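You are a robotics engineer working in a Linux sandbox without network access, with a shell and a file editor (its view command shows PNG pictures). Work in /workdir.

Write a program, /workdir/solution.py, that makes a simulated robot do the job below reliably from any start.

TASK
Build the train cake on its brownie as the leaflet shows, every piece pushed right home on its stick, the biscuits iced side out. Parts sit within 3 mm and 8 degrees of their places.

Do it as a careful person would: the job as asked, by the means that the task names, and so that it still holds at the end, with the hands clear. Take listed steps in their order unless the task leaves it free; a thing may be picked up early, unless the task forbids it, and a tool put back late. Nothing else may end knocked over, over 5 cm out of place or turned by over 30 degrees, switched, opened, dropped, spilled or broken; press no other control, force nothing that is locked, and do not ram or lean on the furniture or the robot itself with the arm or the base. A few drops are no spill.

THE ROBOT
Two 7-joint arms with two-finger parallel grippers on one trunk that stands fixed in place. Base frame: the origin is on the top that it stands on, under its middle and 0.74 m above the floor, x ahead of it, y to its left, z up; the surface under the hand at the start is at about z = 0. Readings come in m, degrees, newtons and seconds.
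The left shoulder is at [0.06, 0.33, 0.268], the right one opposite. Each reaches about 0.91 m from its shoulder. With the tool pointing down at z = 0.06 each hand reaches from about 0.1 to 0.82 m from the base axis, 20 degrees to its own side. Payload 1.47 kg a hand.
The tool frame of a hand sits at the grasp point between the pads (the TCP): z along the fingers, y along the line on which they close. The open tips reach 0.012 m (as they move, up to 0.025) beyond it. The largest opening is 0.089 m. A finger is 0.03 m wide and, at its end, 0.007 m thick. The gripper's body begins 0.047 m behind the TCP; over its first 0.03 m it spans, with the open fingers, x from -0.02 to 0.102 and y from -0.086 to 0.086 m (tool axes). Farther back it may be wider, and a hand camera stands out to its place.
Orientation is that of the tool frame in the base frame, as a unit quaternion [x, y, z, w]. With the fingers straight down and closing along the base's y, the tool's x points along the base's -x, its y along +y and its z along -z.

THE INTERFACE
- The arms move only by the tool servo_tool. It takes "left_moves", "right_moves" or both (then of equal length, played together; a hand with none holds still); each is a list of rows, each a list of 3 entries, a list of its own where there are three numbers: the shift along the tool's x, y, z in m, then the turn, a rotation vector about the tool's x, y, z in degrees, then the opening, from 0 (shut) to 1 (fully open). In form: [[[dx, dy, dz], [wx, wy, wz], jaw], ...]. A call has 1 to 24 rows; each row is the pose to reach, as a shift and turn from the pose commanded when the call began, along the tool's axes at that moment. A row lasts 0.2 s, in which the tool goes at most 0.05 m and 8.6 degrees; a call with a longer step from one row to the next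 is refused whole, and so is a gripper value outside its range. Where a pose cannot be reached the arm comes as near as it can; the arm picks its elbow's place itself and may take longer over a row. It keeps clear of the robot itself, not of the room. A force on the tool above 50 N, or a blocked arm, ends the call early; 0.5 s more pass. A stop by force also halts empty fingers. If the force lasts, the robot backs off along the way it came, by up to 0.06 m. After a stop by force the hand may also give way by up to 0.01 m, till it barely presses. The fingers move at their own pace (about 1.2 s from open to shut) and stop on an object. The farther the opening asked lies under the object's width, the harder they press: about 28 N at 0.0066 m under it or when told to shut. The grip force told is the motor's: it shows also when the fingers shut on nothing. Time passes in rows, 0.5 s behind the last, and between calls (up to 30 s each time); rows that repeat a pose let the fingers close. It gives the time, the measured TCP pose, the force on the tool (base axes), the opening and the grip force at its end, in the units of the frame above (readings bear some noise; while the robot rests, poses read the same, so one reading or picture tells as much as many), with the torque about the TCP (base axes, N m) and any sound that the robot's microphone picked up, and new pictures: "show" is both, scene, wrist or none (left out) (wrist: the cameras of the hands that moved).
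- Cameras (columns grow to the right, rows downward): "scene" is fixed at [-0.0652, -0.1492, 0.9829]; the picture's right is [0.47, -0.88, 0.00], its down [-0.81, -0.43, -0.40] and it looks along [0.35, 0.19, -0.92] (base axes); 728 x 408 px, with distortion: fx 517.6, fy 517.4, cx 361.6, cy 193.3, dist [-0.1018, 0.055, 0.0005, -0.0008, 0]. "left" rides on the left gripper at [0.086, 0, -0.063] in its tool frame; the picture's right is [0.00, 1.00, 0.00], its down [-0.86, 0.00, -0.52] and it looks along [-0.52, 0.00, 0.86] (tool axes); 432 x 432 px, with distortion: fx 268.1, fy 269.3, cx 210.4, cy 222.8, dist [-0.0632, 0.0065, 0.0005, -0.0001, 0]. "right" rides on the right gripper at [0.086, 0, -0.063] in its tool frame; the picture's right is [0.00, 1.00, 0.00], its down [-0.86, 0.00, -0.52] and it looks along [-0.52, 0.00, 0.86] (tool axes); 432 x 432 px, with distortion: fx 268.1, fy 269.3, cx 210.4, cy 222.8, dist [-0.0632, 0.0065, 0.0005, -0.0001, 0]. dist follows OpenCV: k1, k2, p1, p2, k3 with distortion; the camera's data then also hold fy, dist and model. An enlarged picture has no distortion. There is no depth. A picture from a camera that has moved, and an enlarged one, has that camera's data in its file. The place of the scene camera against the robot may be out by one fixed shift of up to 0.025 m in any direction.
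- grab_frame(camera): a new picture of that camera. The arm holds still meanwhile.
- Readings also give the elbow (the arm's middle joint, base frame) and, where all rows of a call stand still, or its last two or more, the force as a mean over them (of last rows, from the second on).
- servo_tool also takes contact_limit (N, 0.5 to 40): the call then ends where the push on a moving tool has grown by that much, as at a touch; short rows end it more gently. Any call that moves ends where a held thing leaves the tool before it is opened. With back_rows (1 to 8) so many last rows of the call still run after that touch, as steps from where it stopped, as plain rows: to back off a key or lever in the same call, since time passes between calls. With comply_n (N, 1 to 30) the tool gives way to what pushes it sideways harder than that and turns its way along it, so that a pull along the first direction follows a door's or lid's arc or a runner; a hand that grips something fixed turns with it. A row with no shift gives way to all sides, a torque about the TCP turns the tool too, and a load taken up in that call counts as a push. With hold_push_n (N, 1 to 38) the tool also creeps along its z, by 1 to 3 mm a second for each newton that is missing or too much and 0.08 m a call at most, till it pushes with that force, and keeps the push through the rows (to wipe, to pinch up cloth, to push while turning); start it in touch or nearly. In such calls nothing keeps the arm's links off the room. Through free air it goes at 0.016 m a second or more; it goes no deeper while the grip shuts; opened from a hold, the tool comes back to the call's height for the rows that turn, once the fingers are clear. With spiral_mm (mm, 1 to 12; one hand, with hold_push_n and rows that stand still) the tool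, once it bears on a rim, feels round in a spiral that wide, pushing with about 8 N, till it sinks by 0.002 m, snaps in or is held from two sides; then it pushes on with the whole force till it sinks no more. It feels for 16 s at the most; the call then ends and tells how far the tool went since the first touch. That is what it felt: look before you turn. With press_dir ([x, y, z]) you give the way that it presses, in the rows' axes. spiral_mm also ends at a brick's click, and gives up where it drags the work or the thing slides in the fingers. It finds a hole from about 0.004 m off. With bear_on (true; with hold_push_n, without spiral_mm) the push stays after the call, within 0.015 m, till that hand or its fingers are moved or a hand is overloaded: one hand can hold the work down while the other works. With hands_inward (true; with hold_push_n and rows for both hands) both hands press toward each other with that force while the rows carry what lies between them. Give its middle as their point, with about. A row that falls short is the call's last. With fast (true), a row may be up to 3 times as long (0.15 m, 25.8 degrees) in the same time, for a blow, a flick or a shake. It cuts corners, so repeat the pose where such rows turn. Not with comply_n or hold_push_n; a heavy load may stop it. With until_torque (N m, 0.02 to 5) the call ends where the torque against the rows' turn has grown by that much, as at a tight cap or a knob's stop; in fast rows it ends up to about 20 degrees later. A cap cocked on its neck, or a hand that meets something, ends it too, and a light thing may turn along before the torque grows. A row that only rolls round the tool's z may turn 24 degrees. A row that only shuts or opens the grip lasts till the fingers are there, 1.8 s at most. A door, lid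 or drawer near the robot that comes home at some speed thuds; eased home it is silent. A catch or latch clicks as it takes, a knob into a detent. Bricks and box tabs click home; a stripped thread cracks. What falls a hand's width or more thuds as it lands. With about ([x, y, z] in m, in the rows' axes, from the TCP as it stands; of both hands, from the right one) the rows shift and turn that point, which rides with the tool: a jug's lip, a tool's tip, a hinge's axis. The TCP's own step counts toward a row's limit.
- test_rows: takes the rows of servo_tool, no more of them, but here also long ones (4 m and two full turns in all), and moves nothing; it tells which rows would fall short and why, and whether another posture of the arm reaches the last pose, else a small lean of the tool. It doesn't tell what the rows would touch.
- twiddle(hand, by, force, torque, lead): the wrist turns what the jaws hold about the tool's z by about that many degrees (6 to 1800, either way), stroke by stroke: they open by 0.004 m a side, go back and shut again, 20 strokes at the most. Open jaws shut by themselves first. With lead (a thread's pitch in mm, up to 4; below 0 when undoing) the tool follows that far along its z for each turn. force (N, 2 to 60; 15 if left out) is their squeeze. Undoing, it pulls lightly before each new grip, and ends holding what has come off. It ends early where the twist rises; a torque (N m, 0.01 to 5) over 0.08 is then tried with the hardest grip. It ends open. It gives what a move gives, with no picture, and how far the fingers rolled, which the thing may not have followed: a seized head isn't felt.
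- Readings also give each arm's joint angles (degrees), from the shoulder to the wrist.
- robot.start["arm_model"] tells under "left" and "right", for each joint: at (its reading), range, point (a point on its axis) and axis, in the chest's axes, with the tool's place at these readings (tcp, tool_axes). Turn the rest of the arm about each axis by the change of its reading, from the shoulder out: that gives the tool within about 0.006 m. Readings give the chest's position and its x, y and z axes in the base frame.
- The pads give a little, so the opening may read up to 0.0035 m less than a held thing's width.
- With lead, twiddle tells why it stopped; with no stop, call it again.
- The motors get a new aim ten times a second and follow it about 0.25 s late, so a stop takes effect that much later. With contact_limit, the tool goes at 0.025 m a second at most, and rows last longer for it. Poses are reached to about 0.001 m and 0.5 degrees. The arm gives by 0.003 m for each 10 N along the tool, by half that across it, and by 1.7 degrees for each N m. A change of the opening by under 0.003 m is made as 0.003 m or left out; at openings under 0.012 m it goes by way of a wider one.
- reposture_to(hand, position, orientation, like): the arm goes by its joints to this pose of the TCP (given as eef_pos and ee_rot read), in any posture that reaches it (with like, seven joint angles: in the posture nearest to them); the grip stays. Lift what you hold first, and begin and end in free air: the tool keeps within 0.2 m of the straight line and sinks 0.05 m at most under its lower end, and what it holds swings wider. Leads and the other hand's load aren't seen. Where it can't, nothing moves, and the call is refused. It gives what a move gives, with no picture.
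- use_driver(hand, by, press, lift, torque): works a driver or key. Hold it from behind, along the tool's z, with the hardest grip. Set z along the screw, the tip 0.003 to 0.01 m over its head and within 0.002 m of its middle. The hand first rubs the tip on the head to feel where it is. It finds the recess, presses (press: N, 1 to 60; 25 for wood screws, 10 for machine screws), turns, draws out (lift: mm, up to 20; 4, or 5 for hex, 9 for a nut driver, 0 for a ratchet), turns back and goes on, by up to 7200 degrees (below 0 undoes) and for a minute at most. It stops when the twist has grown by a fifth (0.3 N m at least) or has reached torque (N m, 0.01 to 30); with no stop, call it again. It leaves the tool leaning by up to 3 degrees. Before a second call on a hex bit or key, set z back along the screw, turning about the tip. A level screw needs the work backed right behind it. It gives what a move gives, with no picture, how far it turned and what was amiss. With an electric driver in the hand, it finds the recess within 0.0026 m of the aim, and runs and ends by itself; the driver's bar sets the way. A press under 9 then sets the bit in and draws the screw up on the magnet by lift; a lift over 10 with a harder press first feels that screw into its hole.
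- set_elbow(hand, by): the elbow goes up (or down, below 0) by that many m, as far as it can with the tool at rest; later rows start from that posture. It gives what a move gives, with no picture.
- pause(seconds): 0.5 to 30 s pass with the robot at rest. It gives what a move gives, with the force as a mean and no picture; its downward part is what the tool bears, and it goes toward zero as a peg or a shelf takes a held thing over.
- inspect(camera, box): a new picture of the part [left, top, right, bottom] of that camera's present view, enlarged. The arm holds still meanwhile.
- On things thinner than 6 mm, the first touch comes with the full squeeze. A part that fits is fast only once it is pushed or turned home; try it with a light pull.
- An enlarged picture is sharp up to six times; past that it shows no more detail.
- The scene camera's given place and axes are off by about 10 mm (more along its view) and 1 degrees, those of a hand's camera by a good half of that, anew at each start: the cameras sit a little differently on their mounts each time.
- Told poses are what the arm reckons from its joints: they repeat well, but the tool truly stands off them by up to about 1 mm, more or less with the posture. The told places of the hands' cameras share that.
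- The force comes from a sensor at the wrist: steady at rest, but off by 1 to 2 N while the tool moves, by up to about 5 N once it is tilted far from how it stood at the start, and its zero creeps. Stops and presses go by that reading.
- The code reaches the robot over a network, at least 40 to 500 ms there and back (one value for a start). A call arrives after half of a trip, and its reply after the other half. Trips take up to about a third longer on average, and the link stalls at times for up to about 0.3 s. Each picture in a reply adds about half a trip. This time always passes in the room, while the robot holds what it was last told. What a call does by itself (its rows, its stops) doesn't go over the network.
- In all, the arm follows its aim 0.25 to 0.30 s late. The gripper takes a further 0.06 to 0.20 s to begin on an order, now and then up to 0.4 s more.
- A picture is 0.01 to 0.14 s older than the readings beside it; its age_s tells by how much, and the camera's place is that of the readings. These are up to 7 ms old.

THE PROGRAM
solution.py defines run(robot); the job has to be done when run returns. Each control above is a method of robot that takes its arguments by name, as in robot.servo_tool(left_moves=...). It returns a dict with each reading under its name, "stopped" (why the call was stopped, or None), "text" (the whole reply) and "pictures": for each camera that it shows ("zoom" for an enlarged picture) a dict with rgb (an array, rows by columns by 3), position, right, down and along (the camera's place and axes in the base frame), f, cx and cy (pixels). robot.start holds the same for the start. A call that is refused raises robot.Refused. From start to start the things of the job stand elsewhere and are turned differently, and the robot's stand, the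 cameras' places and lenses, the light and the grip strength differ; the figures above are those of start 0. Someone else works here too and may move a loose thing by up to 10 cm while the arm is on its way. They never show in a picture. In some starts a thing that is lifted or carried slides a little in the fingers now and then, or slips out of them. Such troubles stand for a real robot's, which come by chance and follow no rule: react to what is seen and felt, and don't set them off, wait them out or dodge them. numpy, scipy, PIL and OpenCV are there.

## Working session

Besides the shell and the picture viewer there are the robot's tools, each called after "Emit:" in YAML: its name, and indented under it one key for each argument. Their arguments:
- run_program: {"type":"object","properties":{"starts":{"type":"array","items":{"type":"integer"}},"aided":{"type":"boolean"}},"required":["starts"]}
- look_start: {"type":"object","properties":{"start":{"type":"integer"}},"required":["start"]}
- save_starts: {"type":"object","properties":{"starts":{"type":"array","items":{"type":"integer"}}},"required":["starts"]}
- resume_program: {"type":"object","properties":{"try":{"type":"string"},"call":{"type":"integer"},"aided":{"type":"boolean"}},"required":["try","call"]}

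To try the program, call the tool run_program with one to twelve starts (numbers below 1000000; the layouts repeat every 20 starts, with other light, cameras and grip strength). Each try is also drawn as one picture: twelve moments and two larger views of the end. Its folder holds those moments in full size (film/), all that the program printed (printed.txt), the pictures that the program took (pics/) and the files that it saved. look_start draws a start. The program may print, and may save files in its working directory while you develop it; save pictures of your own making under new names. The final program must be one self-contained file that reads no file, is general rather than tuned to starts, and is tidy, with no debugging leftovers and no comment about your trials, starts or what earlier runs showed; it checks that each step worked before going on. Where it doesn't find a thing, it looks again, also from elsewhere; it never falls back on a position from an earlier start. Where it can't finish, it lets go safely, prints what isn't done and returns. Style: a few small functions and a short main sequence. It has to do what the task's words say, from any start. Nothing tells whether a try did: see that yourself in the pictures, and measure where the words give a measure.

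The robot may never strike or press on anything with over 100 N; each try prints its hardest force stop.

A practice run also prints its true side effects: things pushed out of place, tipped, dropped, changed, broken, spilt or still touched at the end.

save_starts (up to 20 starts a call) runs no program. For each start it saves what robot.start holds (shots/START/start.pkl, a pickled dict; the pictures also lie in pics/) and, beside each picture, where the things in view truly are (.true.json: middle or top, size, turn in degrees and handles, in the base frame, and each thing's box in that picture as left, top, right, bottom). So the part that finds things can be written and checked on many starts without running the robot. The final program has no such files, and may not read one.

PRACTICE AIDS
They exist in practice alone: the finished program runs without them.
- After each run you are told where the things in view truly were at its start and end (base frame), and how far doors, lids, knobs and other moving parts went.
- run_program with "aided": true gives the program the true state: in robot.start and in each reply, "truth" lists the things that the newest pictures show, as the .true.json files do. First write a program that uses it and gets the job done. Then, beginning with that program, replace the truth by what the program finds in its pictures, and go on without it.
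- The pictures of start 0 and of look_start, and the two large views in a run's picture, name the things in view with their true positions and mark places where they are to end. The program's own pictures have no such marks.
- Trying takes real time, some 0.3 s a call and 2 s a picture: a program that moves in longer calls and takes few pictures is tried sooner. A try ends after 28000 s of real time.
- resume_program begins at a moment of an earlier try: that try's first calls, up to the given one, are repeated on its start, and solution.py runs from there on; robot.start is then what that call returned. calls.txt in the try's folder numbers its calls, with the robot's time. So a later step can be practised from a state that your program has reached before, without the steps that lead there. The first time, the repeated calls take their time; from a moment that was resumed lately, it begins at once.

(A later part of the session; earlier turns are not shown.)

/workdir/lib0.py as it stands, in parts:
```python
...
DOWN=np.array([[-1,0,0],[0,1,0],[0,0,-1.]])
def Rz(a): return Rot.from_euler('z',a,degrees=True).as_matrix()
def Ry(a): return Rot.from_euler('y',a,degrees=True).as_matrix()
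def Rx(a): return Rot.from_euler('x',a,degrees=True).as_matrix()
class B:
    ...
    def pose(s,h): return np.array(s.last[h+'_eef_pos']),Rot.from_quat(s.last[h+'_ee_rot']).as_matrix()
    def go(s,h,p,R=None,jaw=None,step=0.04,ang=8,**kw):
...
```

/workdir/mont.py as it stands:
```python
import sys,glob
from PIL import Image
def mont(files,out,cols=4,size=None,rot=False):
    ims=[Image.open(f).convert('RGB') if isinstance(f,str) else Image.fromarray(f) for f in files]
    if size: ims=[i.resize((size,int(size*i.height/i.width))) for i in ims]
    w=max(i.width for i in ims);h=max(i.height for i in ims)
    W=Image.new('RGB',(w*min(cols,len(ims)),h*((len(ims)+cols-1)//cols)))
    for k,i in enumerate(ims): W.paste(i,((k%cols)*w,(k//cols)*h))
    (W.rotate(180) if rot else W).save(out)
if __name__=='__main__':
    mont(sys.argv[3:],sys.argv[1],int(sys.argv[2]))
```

View /workdir/v/a.png

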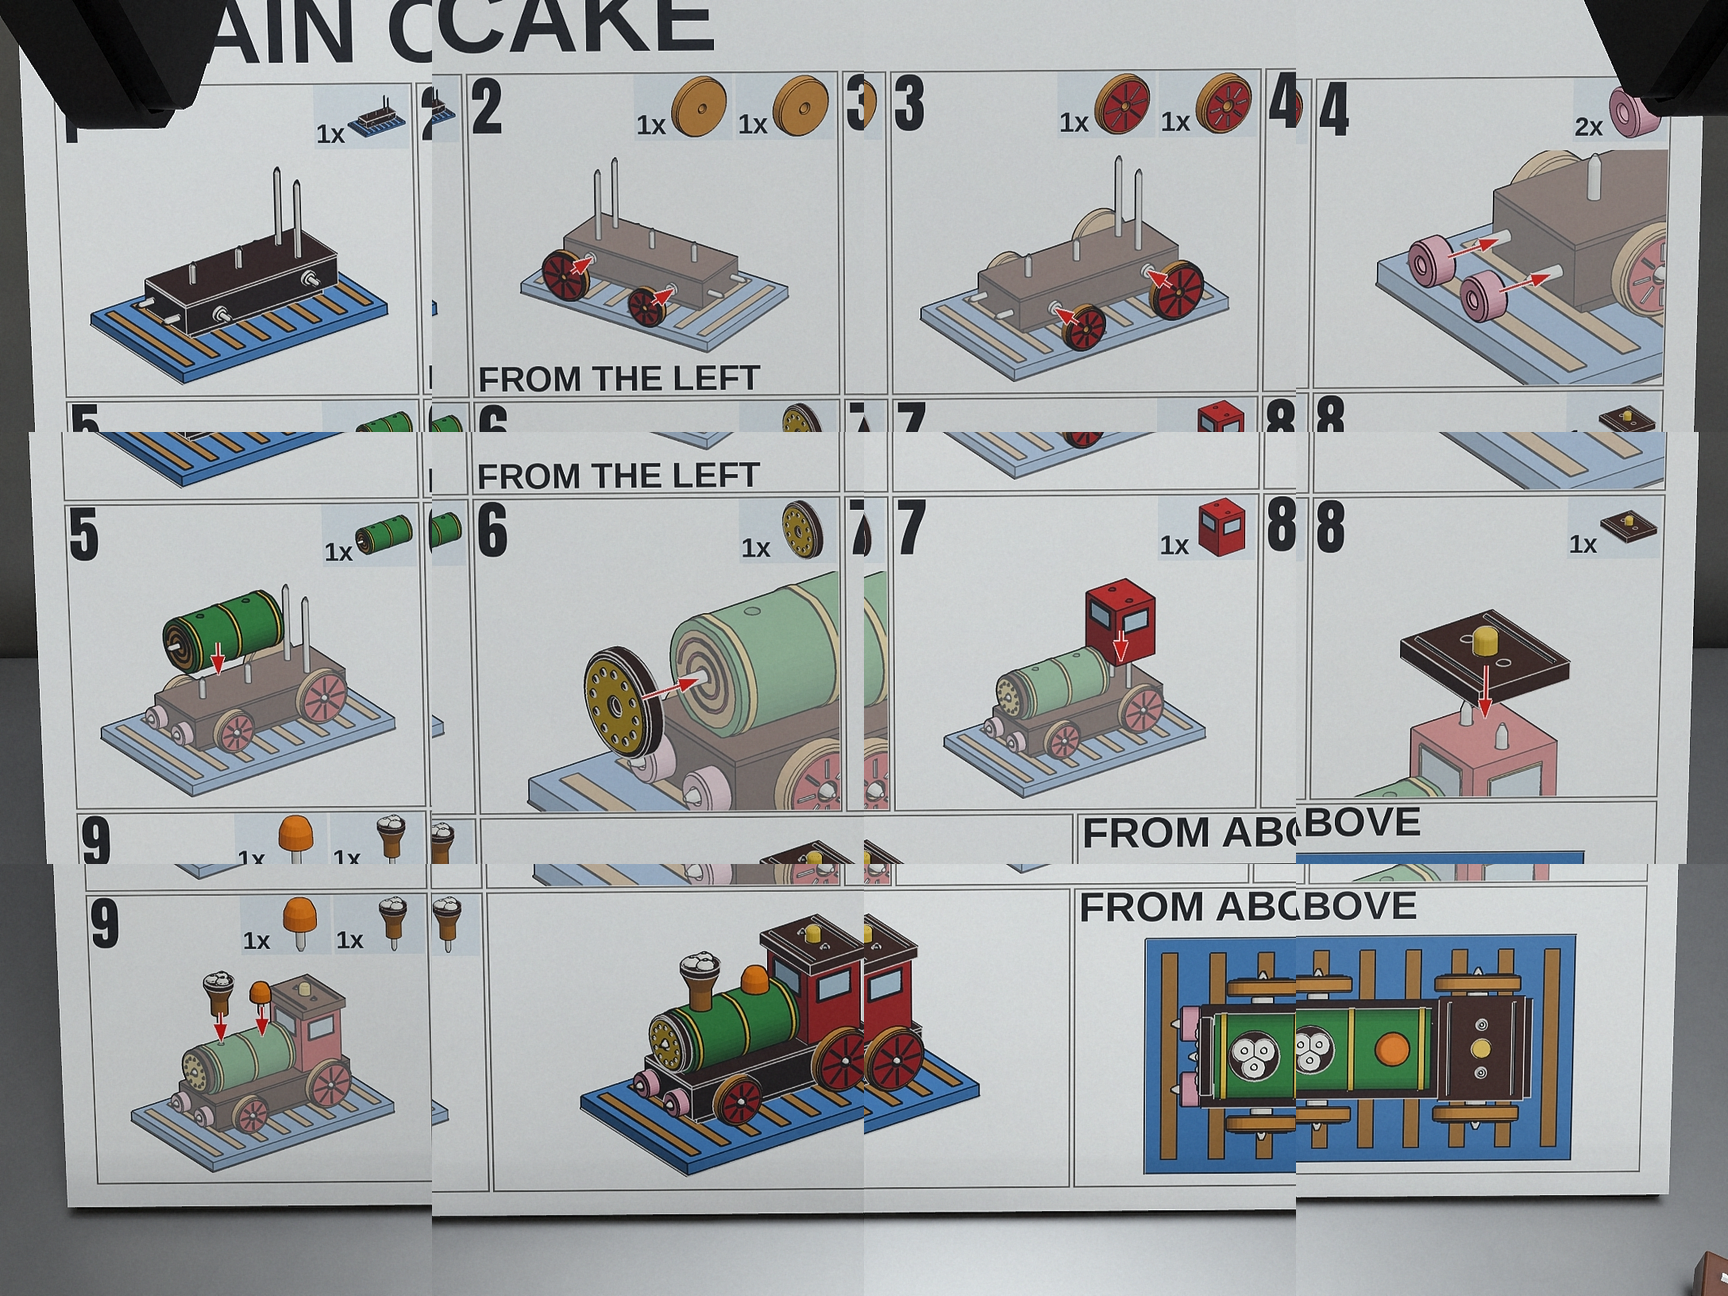

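```bash
cd /workdir
cat >> lib0.py <<'E'
CAM_P=np.array([0.086,0,-0.063])
CAM_R=np.array([[0,-0.8568,-0.5157],[1,0,0],[0,-0.5157,0.8568]])  # columns right, down, along
def proj(pic,P):
    d=np.array(P)-pic['position']
    z=d@pic['along']
    return np.array([pic['cx']+pic['f']*(d@pic['right'])/z,pic['cy']+pic['f']*(d@pic['down'])/z])
def view_pose(target,az,tilt,dist,off=0):
    """tool x at azimuth az (camera stands on that side), tool leaning tilt deg toward the camera side"""
    R=Rz(az-180)@Ry(-tilt)@DOWN
    a=R@CAM_R@Rx(off)@[0,0,1]
    c=np.array(target)-a*dist
    return c-R@CAM_P,R
class B2(B):
    def __init__(s,robot):
        super().__init__(robot); s.az={'left':180.,'right':180.}; s.shots=[]
    def turn(s,h,az):
        while abs(az-s.az[h])>1e-6:
            d=np.clip(az-s.az[h],-150,150); s.go(h,s.cmd[h][0],Rz(d)@s.cmd[h][1]); s.az[h]+=d
    def view(s,h,target,az,tilt,dist,off=0):
        p,R=view_pose(target,az,tilt,dist,off)
        if abs(az-s.az[h])>150: s.turn(h,(az+s.az[h])/2)
        s.az[h]=az
        s.go(h,p,R)
        s.last=s.r.pause(seconds=0.5)
    def snap(s,h,tag,target=None,half=None,pose_of=None):
        if target is None: pic=s.r.grab_frame(camera=h)['pictures'][h]
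        else:
            p,R=s.pose(h); c=(R@CAM_R).T@(np.array(target)-p-R@CAM_P)
            u=210.4+268*c[0]/c[2];v=222.8+269*c[1]/c[2];w=max(36,268*half/c[2])
            u=np.clip(u,w,432-w);v=np.clip(v,w,432-w)
            pic=s.r.inspect(camera=h,box=[int(max(0,u-w)),int(max(0,v-w)),int(min(432,u+w)),int(min(432,v+w))])['pictures']['zoom']
        s.shots.append(dict(tag=tag,hand=h,pic=pic,last={k:v for k,v in s.last.items() if k not in('pictures','text')}))
        return pic
    def save(s): pickle.dump(s.shots,open('shots.pkl','wb'))
E
cat lib0.py > solution.py; cat >> solution.py <<'E'
def run(robot):
    b=B2(robot)
    b.go('right',[0.3,-0.45,0.3])
    C=np.array([0.253,0.019,0.03])
    b.go('left',[0.3,0.05,0.3])
    for az,tilt,d in [(180,-25,0.34),(180,0,0.33),(180,15,0.3),(140,0,0.33),(225,0,0.33),(270,-25,0.34),(270,10,0.33),(270,35,0.33),(315,0,0.33),(360,-25,0.36),(405,0,0.35),(450,-25,0.34),(450,10,0.33),(450,35,0.33)]:
        b.view('left',C,az,tilt,d,5)
        b.snap('left',f'chassis{az}_{tilt}')
        b.snap('left',f'chassis{az}_{tilt}z',C,0.14)
        if tilt in(15,35):
            b.snap('left',f'chassis{az}_{tilt}f',C+[-0.06,0,0.01],0.06)
            b.snap('left',f'chassis{az}_{tilt}r',C+[0.06,0,0.04],0.075)
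    b.save()
E
```

```text
(no output)
```

Emit:
run_program:
  starts: [0]

```text
start 0: the program ran to its end; ended at 70 s after 64 calls; force stops 0; side effects: none; picture: runs/004_start0/film.png
truly, at the start (base frame, m): brownie chassis middle [0.253, 0.019, 0.069], turned -89.0 degrees; small biscuit wheel middle [0.208, 0.186, 0.037], turned -94.0 degrees; large biscuit wheel middle [0.214, 0.27, 0.043], turned -94.0 degrees; ring sweet middle [0.219, 0.35, 0.035], turned -94.0 degrees; small biscuit wheel middle [0.195, -0.133, 0.037], turned -92.0 degrees; large biscuit wheel middle [0.192, -0.218, 0.043], turned -92.0 degrees; ring sweet middle [0.189, -0.298, 0.035], turned -92.0 degrees; swiss roll boiler middle [0.277, 0.355, 0.033], turned -10.0 degrees; chocolate biscuit middle [0.264, -0.301, 0.04], turned -92.0 degrees; cake cab middle [0.313, -0.115, 0.042], turned 125.0 degrees; chocolate roof middle [0.377, -0.226, 0.019], turned 58.0 degrees; wafer funnel middle [0.26, 0.228, 0.019], turned 11.0 degrees; gumdrop dome middle [0.375, -0.309, 0.028], turned 13.0 degrees; train cake leaflet middle [0.539, -0.007, 0.133], turned -90.0 degrees; second train cake board middle [0.272, -0.221, 0.016], turned -92.0 degrees; first train cake board middle [0.293, 0.265, 0.016], turned -94.0 degrees
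truly, at the end (base frame, m): brownie chassis middle [0.253, 0.019, 0.069], turned -89.0 degrees; small biscuit wheel middle [0.208, 0.186, 0.037], turned -94.0 degrees; large biscuit wheel middle [0.214, 0.27, 0.043], turned -94.0 degrees; ring sweet middle [0.219, 0.35, 0.035], turned -94.0 degrees; small biscuit wheel middle [0.195, -0.133, 0.037], turned -92.0 degrees; large biscuit wheel middle [0.192, -0.218, 0.043], turned -92.0 degrees; ring sweet middle [0.189, -0.298, 0.035], turned -92.0 degrees; swiss roll boiler middle [0.277, 0.355, 0.033], turned -10.0 degrees; chocolate biscuit middle [0.264, -0.301, 0.04], turned -92.0 degrees; cake cab middle [0.313, -0.115, 0.042], turned 125.0 degrees; chocolate roof middle [0.377, -0.226, 0.019], turned 58.0 degrees; wafer funnel middle [0.26, 0.228, 0.019], turned 11.0 degrees; gumdrop dome middle [0.375, -0.309, 0.028], turned 13.0 degrees; first train cake board middle [0.293, 0.265, 0.016], turned -94.0 degrees; train cake leaflet middle [0.539, -0.007, 0.133], turned -90.0 degrees; second train cake board middle [0.272, -0.221, 0.016], turned -92.0 degrees
right to [ 0.3  -0.45  0.3 ] err [-0.3 -0.6 -0.1] ang 0.16 [49.9, -70.6, -40.9, 136.4, -39.5, 104.3, -157.9]
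left to [0.3  0.05 0.3 ] err [-0.8 -0.1  0. ] ang 0.11 [34.2, -22.2, 12.9, 126.4, 4.9, 75.2, -135.1]
left to [0.298 0.019 0.277] err [0.9 0.  0.5] ang 0.21 [33.6, -2.1, 8.5, 110.9, 16.6, 90.2, -140.8]
left to [0.194 0.019 0.264] err [ 0.2 -0.5 -0.5] ang 0.28 [40.8, -29.2, 21.7, 136.5, 11.1, 71.2, -123.5]
left to [0.155 0.019 0.218] err [ 0.6 -0.4  0.3] ang 0.18 [43.5, -37.2, 34.6, 148.4, 6.8, 59.1, -110.1]
left to [0.208 0.057 0.264] err [ 0.  -0.3  0.5] ang 0.41 [52.1, -33.5, 7.7, 141.0, 4.6, 72.0, -162.9]
left to [ 0.211 -0.023  0.264] err [-0.3 -0.1  0.4] ang 0.24 [35.0, -20.3, 28.0, 128.8, 10.1, 69.7, -77.1]
left to [0.253 0.064 0.277] err [ 0.1 -0.3  0.4] ang 0.23 [28.1, -46.1, 11.9, 151.8, 32.6, 61.3, -65.2]
left to [ 0.253 -0.08   0.25 ] err [ 0.7 -0.9 -0. ] ang 0.23 [21.6, 5.6, 47.1, 107.3, -7.9, 78.7, -18.8]
left to [ 0.253 -0.163  0.187] err [ 0.3 -0.5 -1.1] ang 0.17 [55.5, 52.1, 37.1, 54.0, -31.8, 116.6, -5.4]
left to [ 0.295 -0.023  0.264] err [ 0.1  0.2 -0.3] ang 0.6 [17.1, -13.0, 36.1, 122.1, 8.4, 68.3, 4.7]
left to [0.208 0.019 0.297] err [-0.4 -0.4 -0.3] ang 0.36 [16.7, -52.8, 46.8, 139.6, 16.7, 66.9, 50.3]
left to [0.301 0.067 0.281] err [ 0.4 -0.2  0.1] ang 0.31 [-5.0, -33.6, 41.8, 130.0, 22.5, 77.4, 71.7]
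left to [ 0.253 -0.026  0.277] err [ 0.1 -0.3  0.1] ang 0.18 [-40.7, -36.2, 88.1, 101.0, 17.7, 98.8, 131.0]
left to [0.253 0.118 0.25 ] err [-0.6  0.1  0.3] ang 0.1 [0.1, -53.6, 31.3, 149.8, 35.0, 77.9, 103.5]
left to [0.253 0.201 0.187] err [-0.3  0.1 -0.7] ang 0.39 [-2.5, -59.3, 2.4, 172.3, 39.5, 72.8, 74.6]
```

```bash
cd /workdir; ls runs/004_start0; python -c "
from mont import *
import pickle
S=pickle.load(open('runs/004_start0/shots.pkl','rb'))
mont([s['pic']['rgb'] for s in S if s['tag'][-1]=='z'][:12],'v/a.png',4)
mont([s['pic']['rgb'] for s in S if s['tag'][-1] in 'fr'],'v/b.png',3)
"
```

```text
calls.txt
film
film.png
pics
printed.txt
shots.pkl
solution.py
```

View /workdir/v/a.png

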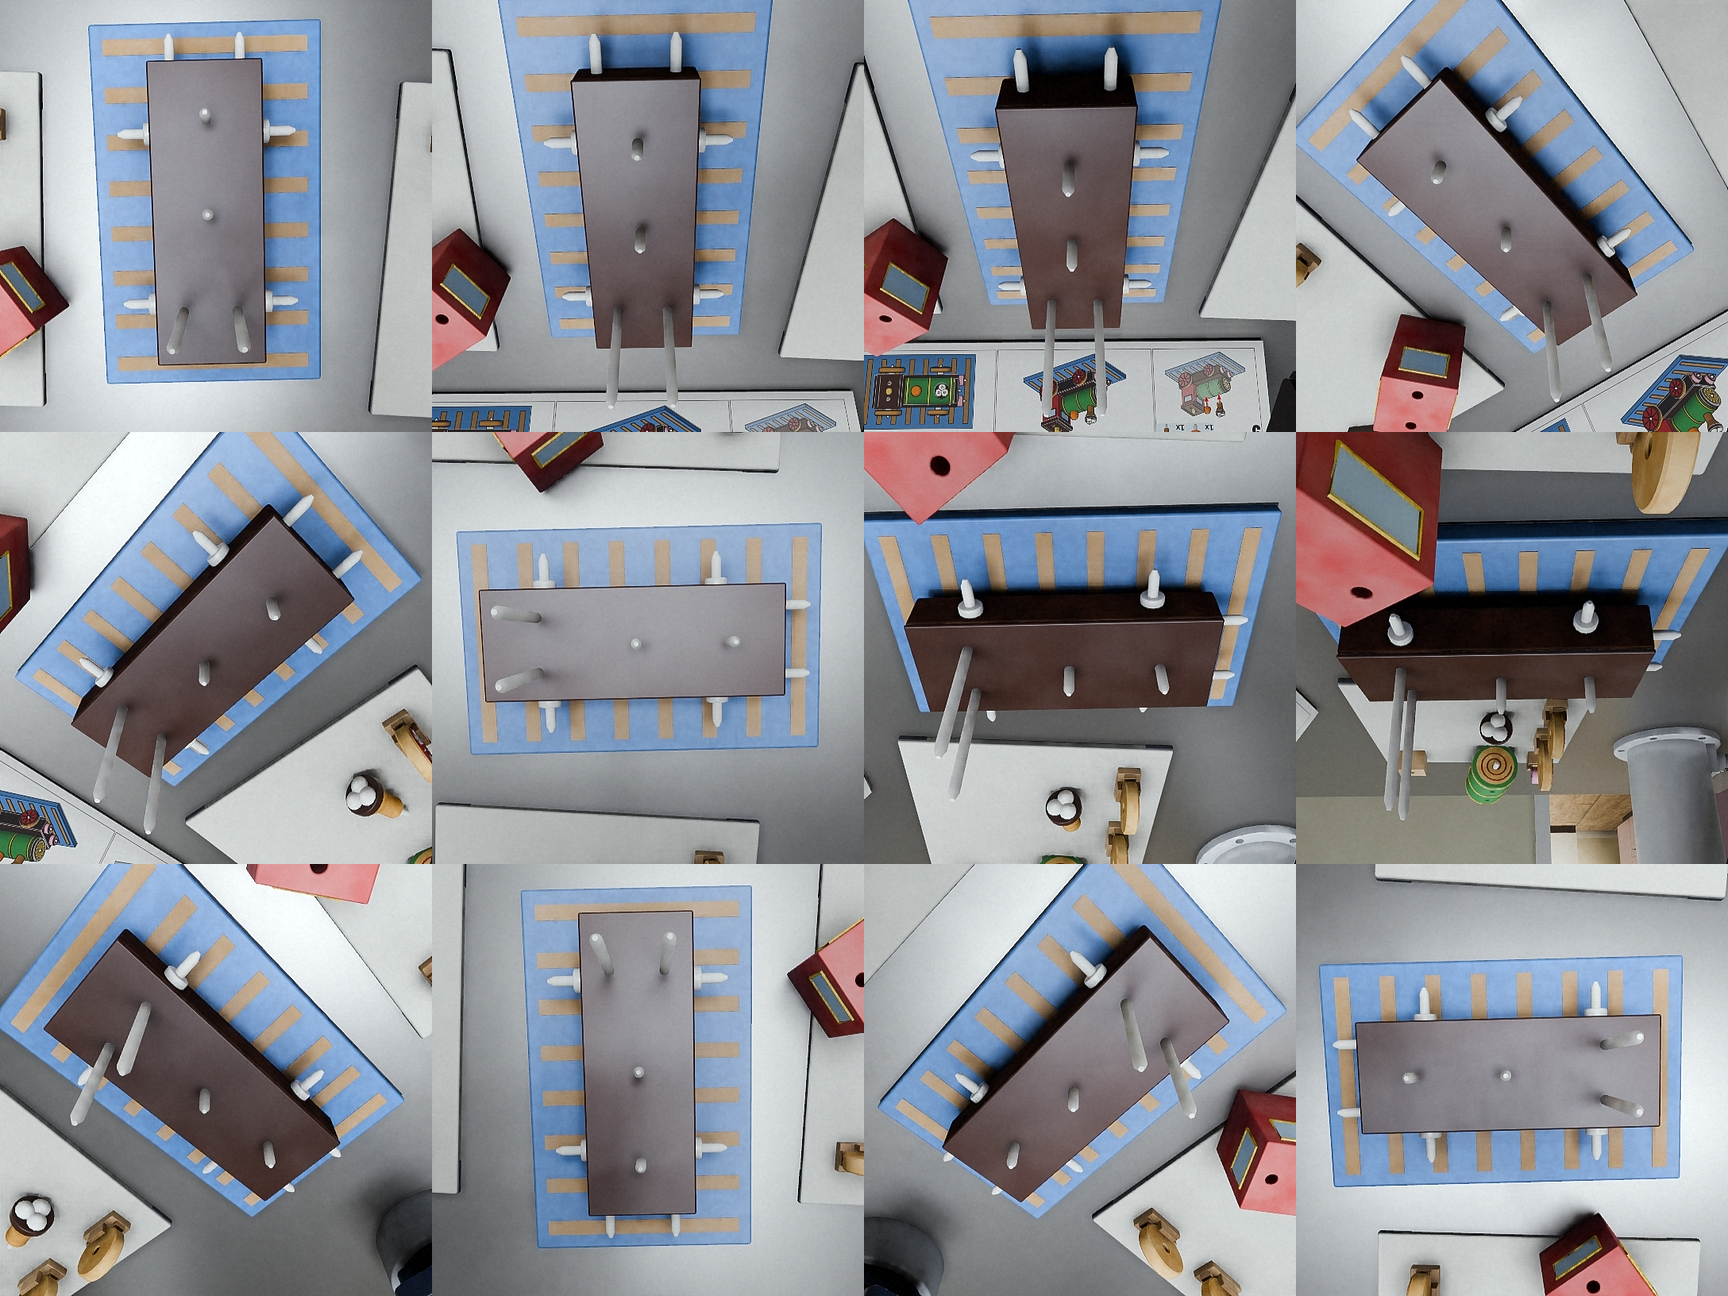

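View /workdir/v/b.png

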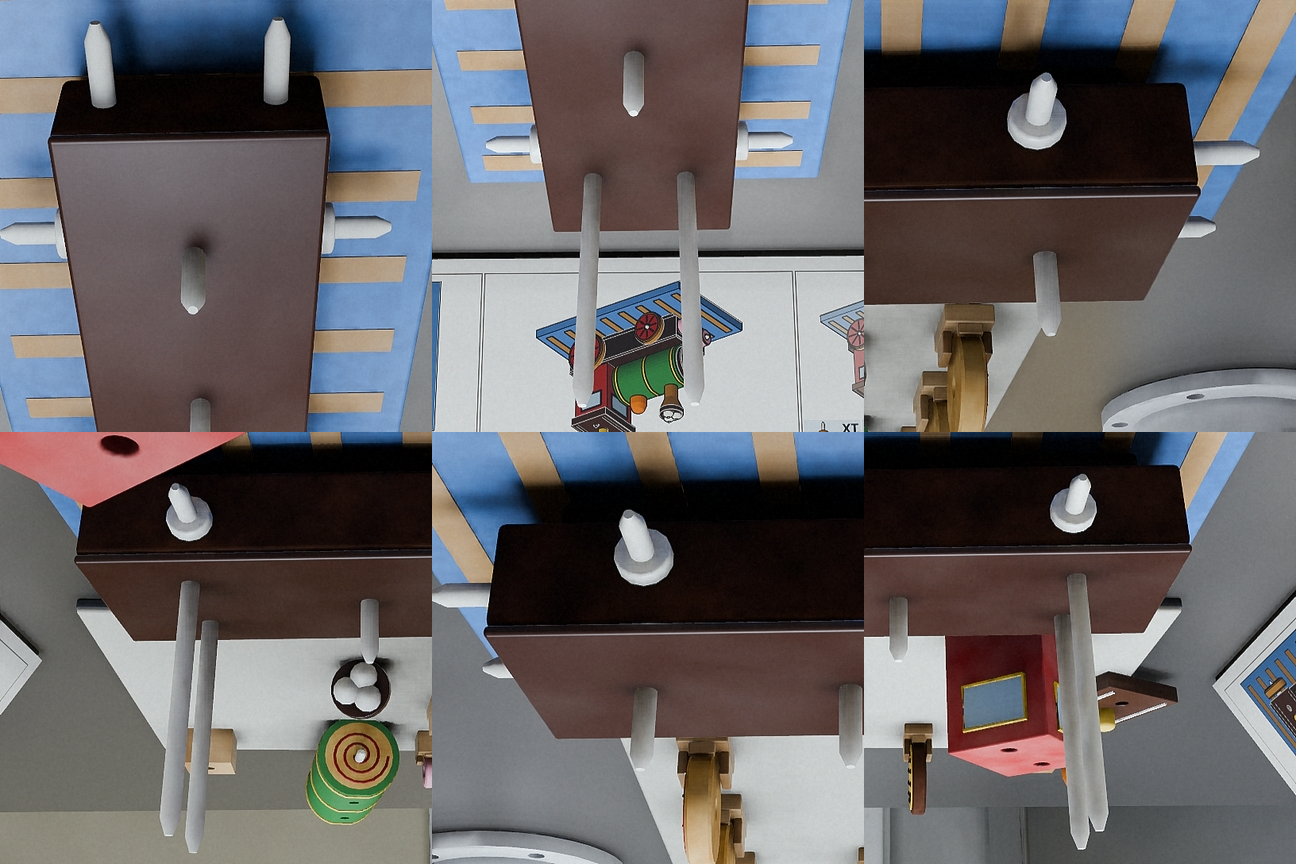

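```bash
cd /workdir; cat lib0.py > solution.py; cat >> solution.py <<'E'
def run(robot):
    b=B2(robot)
    b.go('left',[0.3,0.45,0.3])
    P={'cab':([0.313,-0.115,0.042],0.055),'roof':([0.377,-0.226,0.019],0.05),'gum':([0.375,-0.309,0.028],0.05),'choc':([0.264,-0.301,0.035],0.04),
       'small':([0.195,-0.133,0.033],0.04),'large':([0.192,-0.218,0.038],0.042),'ring':([0.189,-0.298,0.027],0.03)}
    C=np.array([0.28,-0.22,0.02])
    b.go('right',[0.3,-0.25,0.3])
    for az,tilt,d in [(180,-25,0.32),(180,20,0.32),(270,30,0.34),(360,5,0.34),(450,25,0.34)]:
        b.view('right',C,az,tilt,d,8)
        b.snap('right',f'board{az}_{tilt}')
        for k,(p,w) in P.items(): b.snap('right',f'{k}{az}_{tilt}',p,w)
    b.go('right',[0.3,-0.45,0.3],Rz(270)@DOWN)
    P={'boiler':([0.277,0.355,0.033],0.075),'funnel':([0.26,0.228,0.019],0.04),'block':([0.375,0.345,0.02],0.04)}
    C=np.array([0.29,0.28,0.02])
    for az,tilt,d in [(180,-25,0.3),(180,20,0.3),(270,30,0.3),(360,10,0.3),(450,30,0.32)]:
        b.view('left',C,az,tilt,d,8)
        b.snap('left',f'lboard{az}_{tilt}')
        for k,(p,w) in P.items(): b.snap('left',f'{k}{az}_{tilt}',p,w)
    b.save()
E
```

```text
(no output)
```

Emit:
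run_program:
  starts: [0]

```text
start 0: the program ran to its end; ended at 73 s after 83 calls; force stops 0; side effects: none; picture: runs/005_start0/film.png
truly, at the start (base frame, m): brownie chassis middle [0.253, 0.019, 0.069], turned -89.0 degrees; small biscuit wheel middle [0.208, 0.186, 0.037], turned -94.0 degrees; large biscuit wheel middle [0.214, 0.27, 0.043], turned -94.0 degrees; ring sweet middle [0.219, 0.35, 0.035], turned -94.0 degrees; small biscuit wheel middle [0.195, -0.133, 0.037], turned -92.0 degrees; large biscuit wheel middle [0.192, -0.218, 0.043], turned -92.0 degrees; ring sweet middle [0.189, -0.298, 0.035], turned -92.0 degrees; swiss roll boiler middle [0.277, 0.355, 0.033], turned -10.0 degrees; chocolate biscuit middle [0.264, -0.301, 0.04], turned -92.0 degrees; cake cab middle [0.313, -0.115, 0.042], turned 125.0 degrees; chocolate roof middle [0.377, -0.226, 0.019], turned 58.0 degrees; wafer funnel middle [0.26, 0.228, 0.019], turned 11.0 degrees; gumdrop dome middle [0.375, -0.309, 0.028], turned 13.0 degrees; train cake leaflet middle [0.539, -0.007, 0.133], turned -90.0 degrees; second train cake board middle [0.272, -0.221, 0.016], turned -92.0 degrees; first train cake board middle [0.293, 0.265, 0.016], turned -94.0 degrees
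truly, at the end (base frame, m): brownie chassis middle [0.253, 0.019, 0.069], turned -89.0 degrees; small biscuit wheel middle [0.208, 0.186, 0.037], turned -94.0 degrees; large biscuit wheel middle [0.214, 0.27, 0.043], turned -94.0 degrees; ring sweet middle [0.219, 0.35, 0.035], turned -94.0 degrees; small biscuit wheel middle [0.195, -0.133, 0.037], turned -92.0 degrees; large biscuit wheel middle [0.192, -0.218, 0.043], turned -92.0 degrees; ring sweet middle [0.189, -0.298, 0.035], turned -92.0 degrees; swiss roll boiler middle [0.277, 0.355, 0.033], turned -10.0 degrees; chocolate biscuit middle [0.264, -0.301, 0.04], turned -92.0 degrees; cake cab middle [0.313, -0.115, 0.042], turned 125.0 degrees; chocolate roof middle [0.377, -0.226, 0.019], turned 58.0 degrees; wafer funnel middle [0.26, 0.228, 0.019], turned 11.0 degrees; gumdrop dome middle [0.375, -0.309, 0.028], turned 13.0 degrees; first train cake board middle [0.293, 0.265, 0.016], turned -94.0 degrees; train cake leaflet middle [0.539, -0.007, 0.133], turned -90.0 degrees; second train cake board middle [0.272, -0.221, 0.016], turned -92.0 degrees
left to [0.3  0.45 0.3 ] err [-0.9  0.  -0.1] ang 0.16 [35.9, -60.5, -37.5, 138.0, -32.1, 95.4, -168.3]
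right to [ 0.3  -0.25  0.3 ] err [-0.3 -0.1  0.1] ang 0.23 [67.0, -56.3, -30.1, 140.9, -24.8, 91.1, -131.5]
right to [ 0.342 -0.22   0.246] err [-0.4  0.6  0.5] ang 0.31 [84.8, -27.9, -59.2, 125.6, -10.3, 91.9, -145.1]
right to [ 0.164 -0.22   0.224] err [ 0.9 -0.2 -1. ] ang 0.51 [71.6, -89.6, 5.5, 171.6, -14.0, 91.7, -109.0]
right to [ 0.28  -0.386  0.213] err [-109.2  155.3   10.2] ang 84.96 [72.8, -96.6, 1.2, 173.0, -17.3, 94.8, -115.5]
right to [ 0.349 -0.22   0.265] err [-177.9  -10.4  -41.6] ang 174.68 [72.8, -96.4, 1.3, 172.9, -17.3, 94.7, -115.4]
right to [ 0.28  -0.072  0.227] err [-109.2 -158.7   -3.4] ang 95.43 [72.8, -96.4, 1.3, 172.9, -17.3, 94.7, -115.4]
right to [ 0.3  -0.45  0.3 ] err [250.4 277.3 -32.9] ang 95.84 [139.4, -25.9, -109.0, 94.9, -22.2, 81.4, -152.0]
left to [0.352 0.28  0.226] err [ 0.  -0.2 -0.1] ang 0.24 [65.2, -20.8, -52.2, 128.5, -8.7, 89.3, -159.5]
left to [0.188 0.28  0.209] err [48.9  0.3  4.9] ang 13.35 [45.2, -77.8, -18.5, 167.0, -22.5, 85.0, -138.5]
left to [0.29  0.146 0.189] err [ 41.7   0.1 -19. ] ang 13.71 [34.0, 1.5, 9.5, 125.4, -13.2, 83.9, -45.1]
left to [0.358 0.28  0.224] err [ 47.5   0.4 -34.7] ang 13.43 [14.8, -1.5, -8.4, 123.5, 2.5, 81.2, 5.7]
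left to [0.29  0.43  0.201] err [ 44.    0.5 -18.5] ang 13.5 [-7.5, -10.6, -25.7, 135.7, 14.3, 81.0, 56.6]
```

```bash
cd /workdir; python -c "
from mont import *
import pickle
S=pickle.load(open('runs/005_start0/shots.pkl','rb'))
g=lambda ks:[s['pic']['rgb'] for k in ks for s in S if s['tag'].startswith(k)]
mont(g(['cab','roof','gum','choc']),'v/a.png',5,340)
mont(g(['small','large','ring']),'v/b.png',5,340)
mont(g(['boiler','funnel','block','lboard']),'v/c.png',5,340)
"
```

```text
(no output)
```

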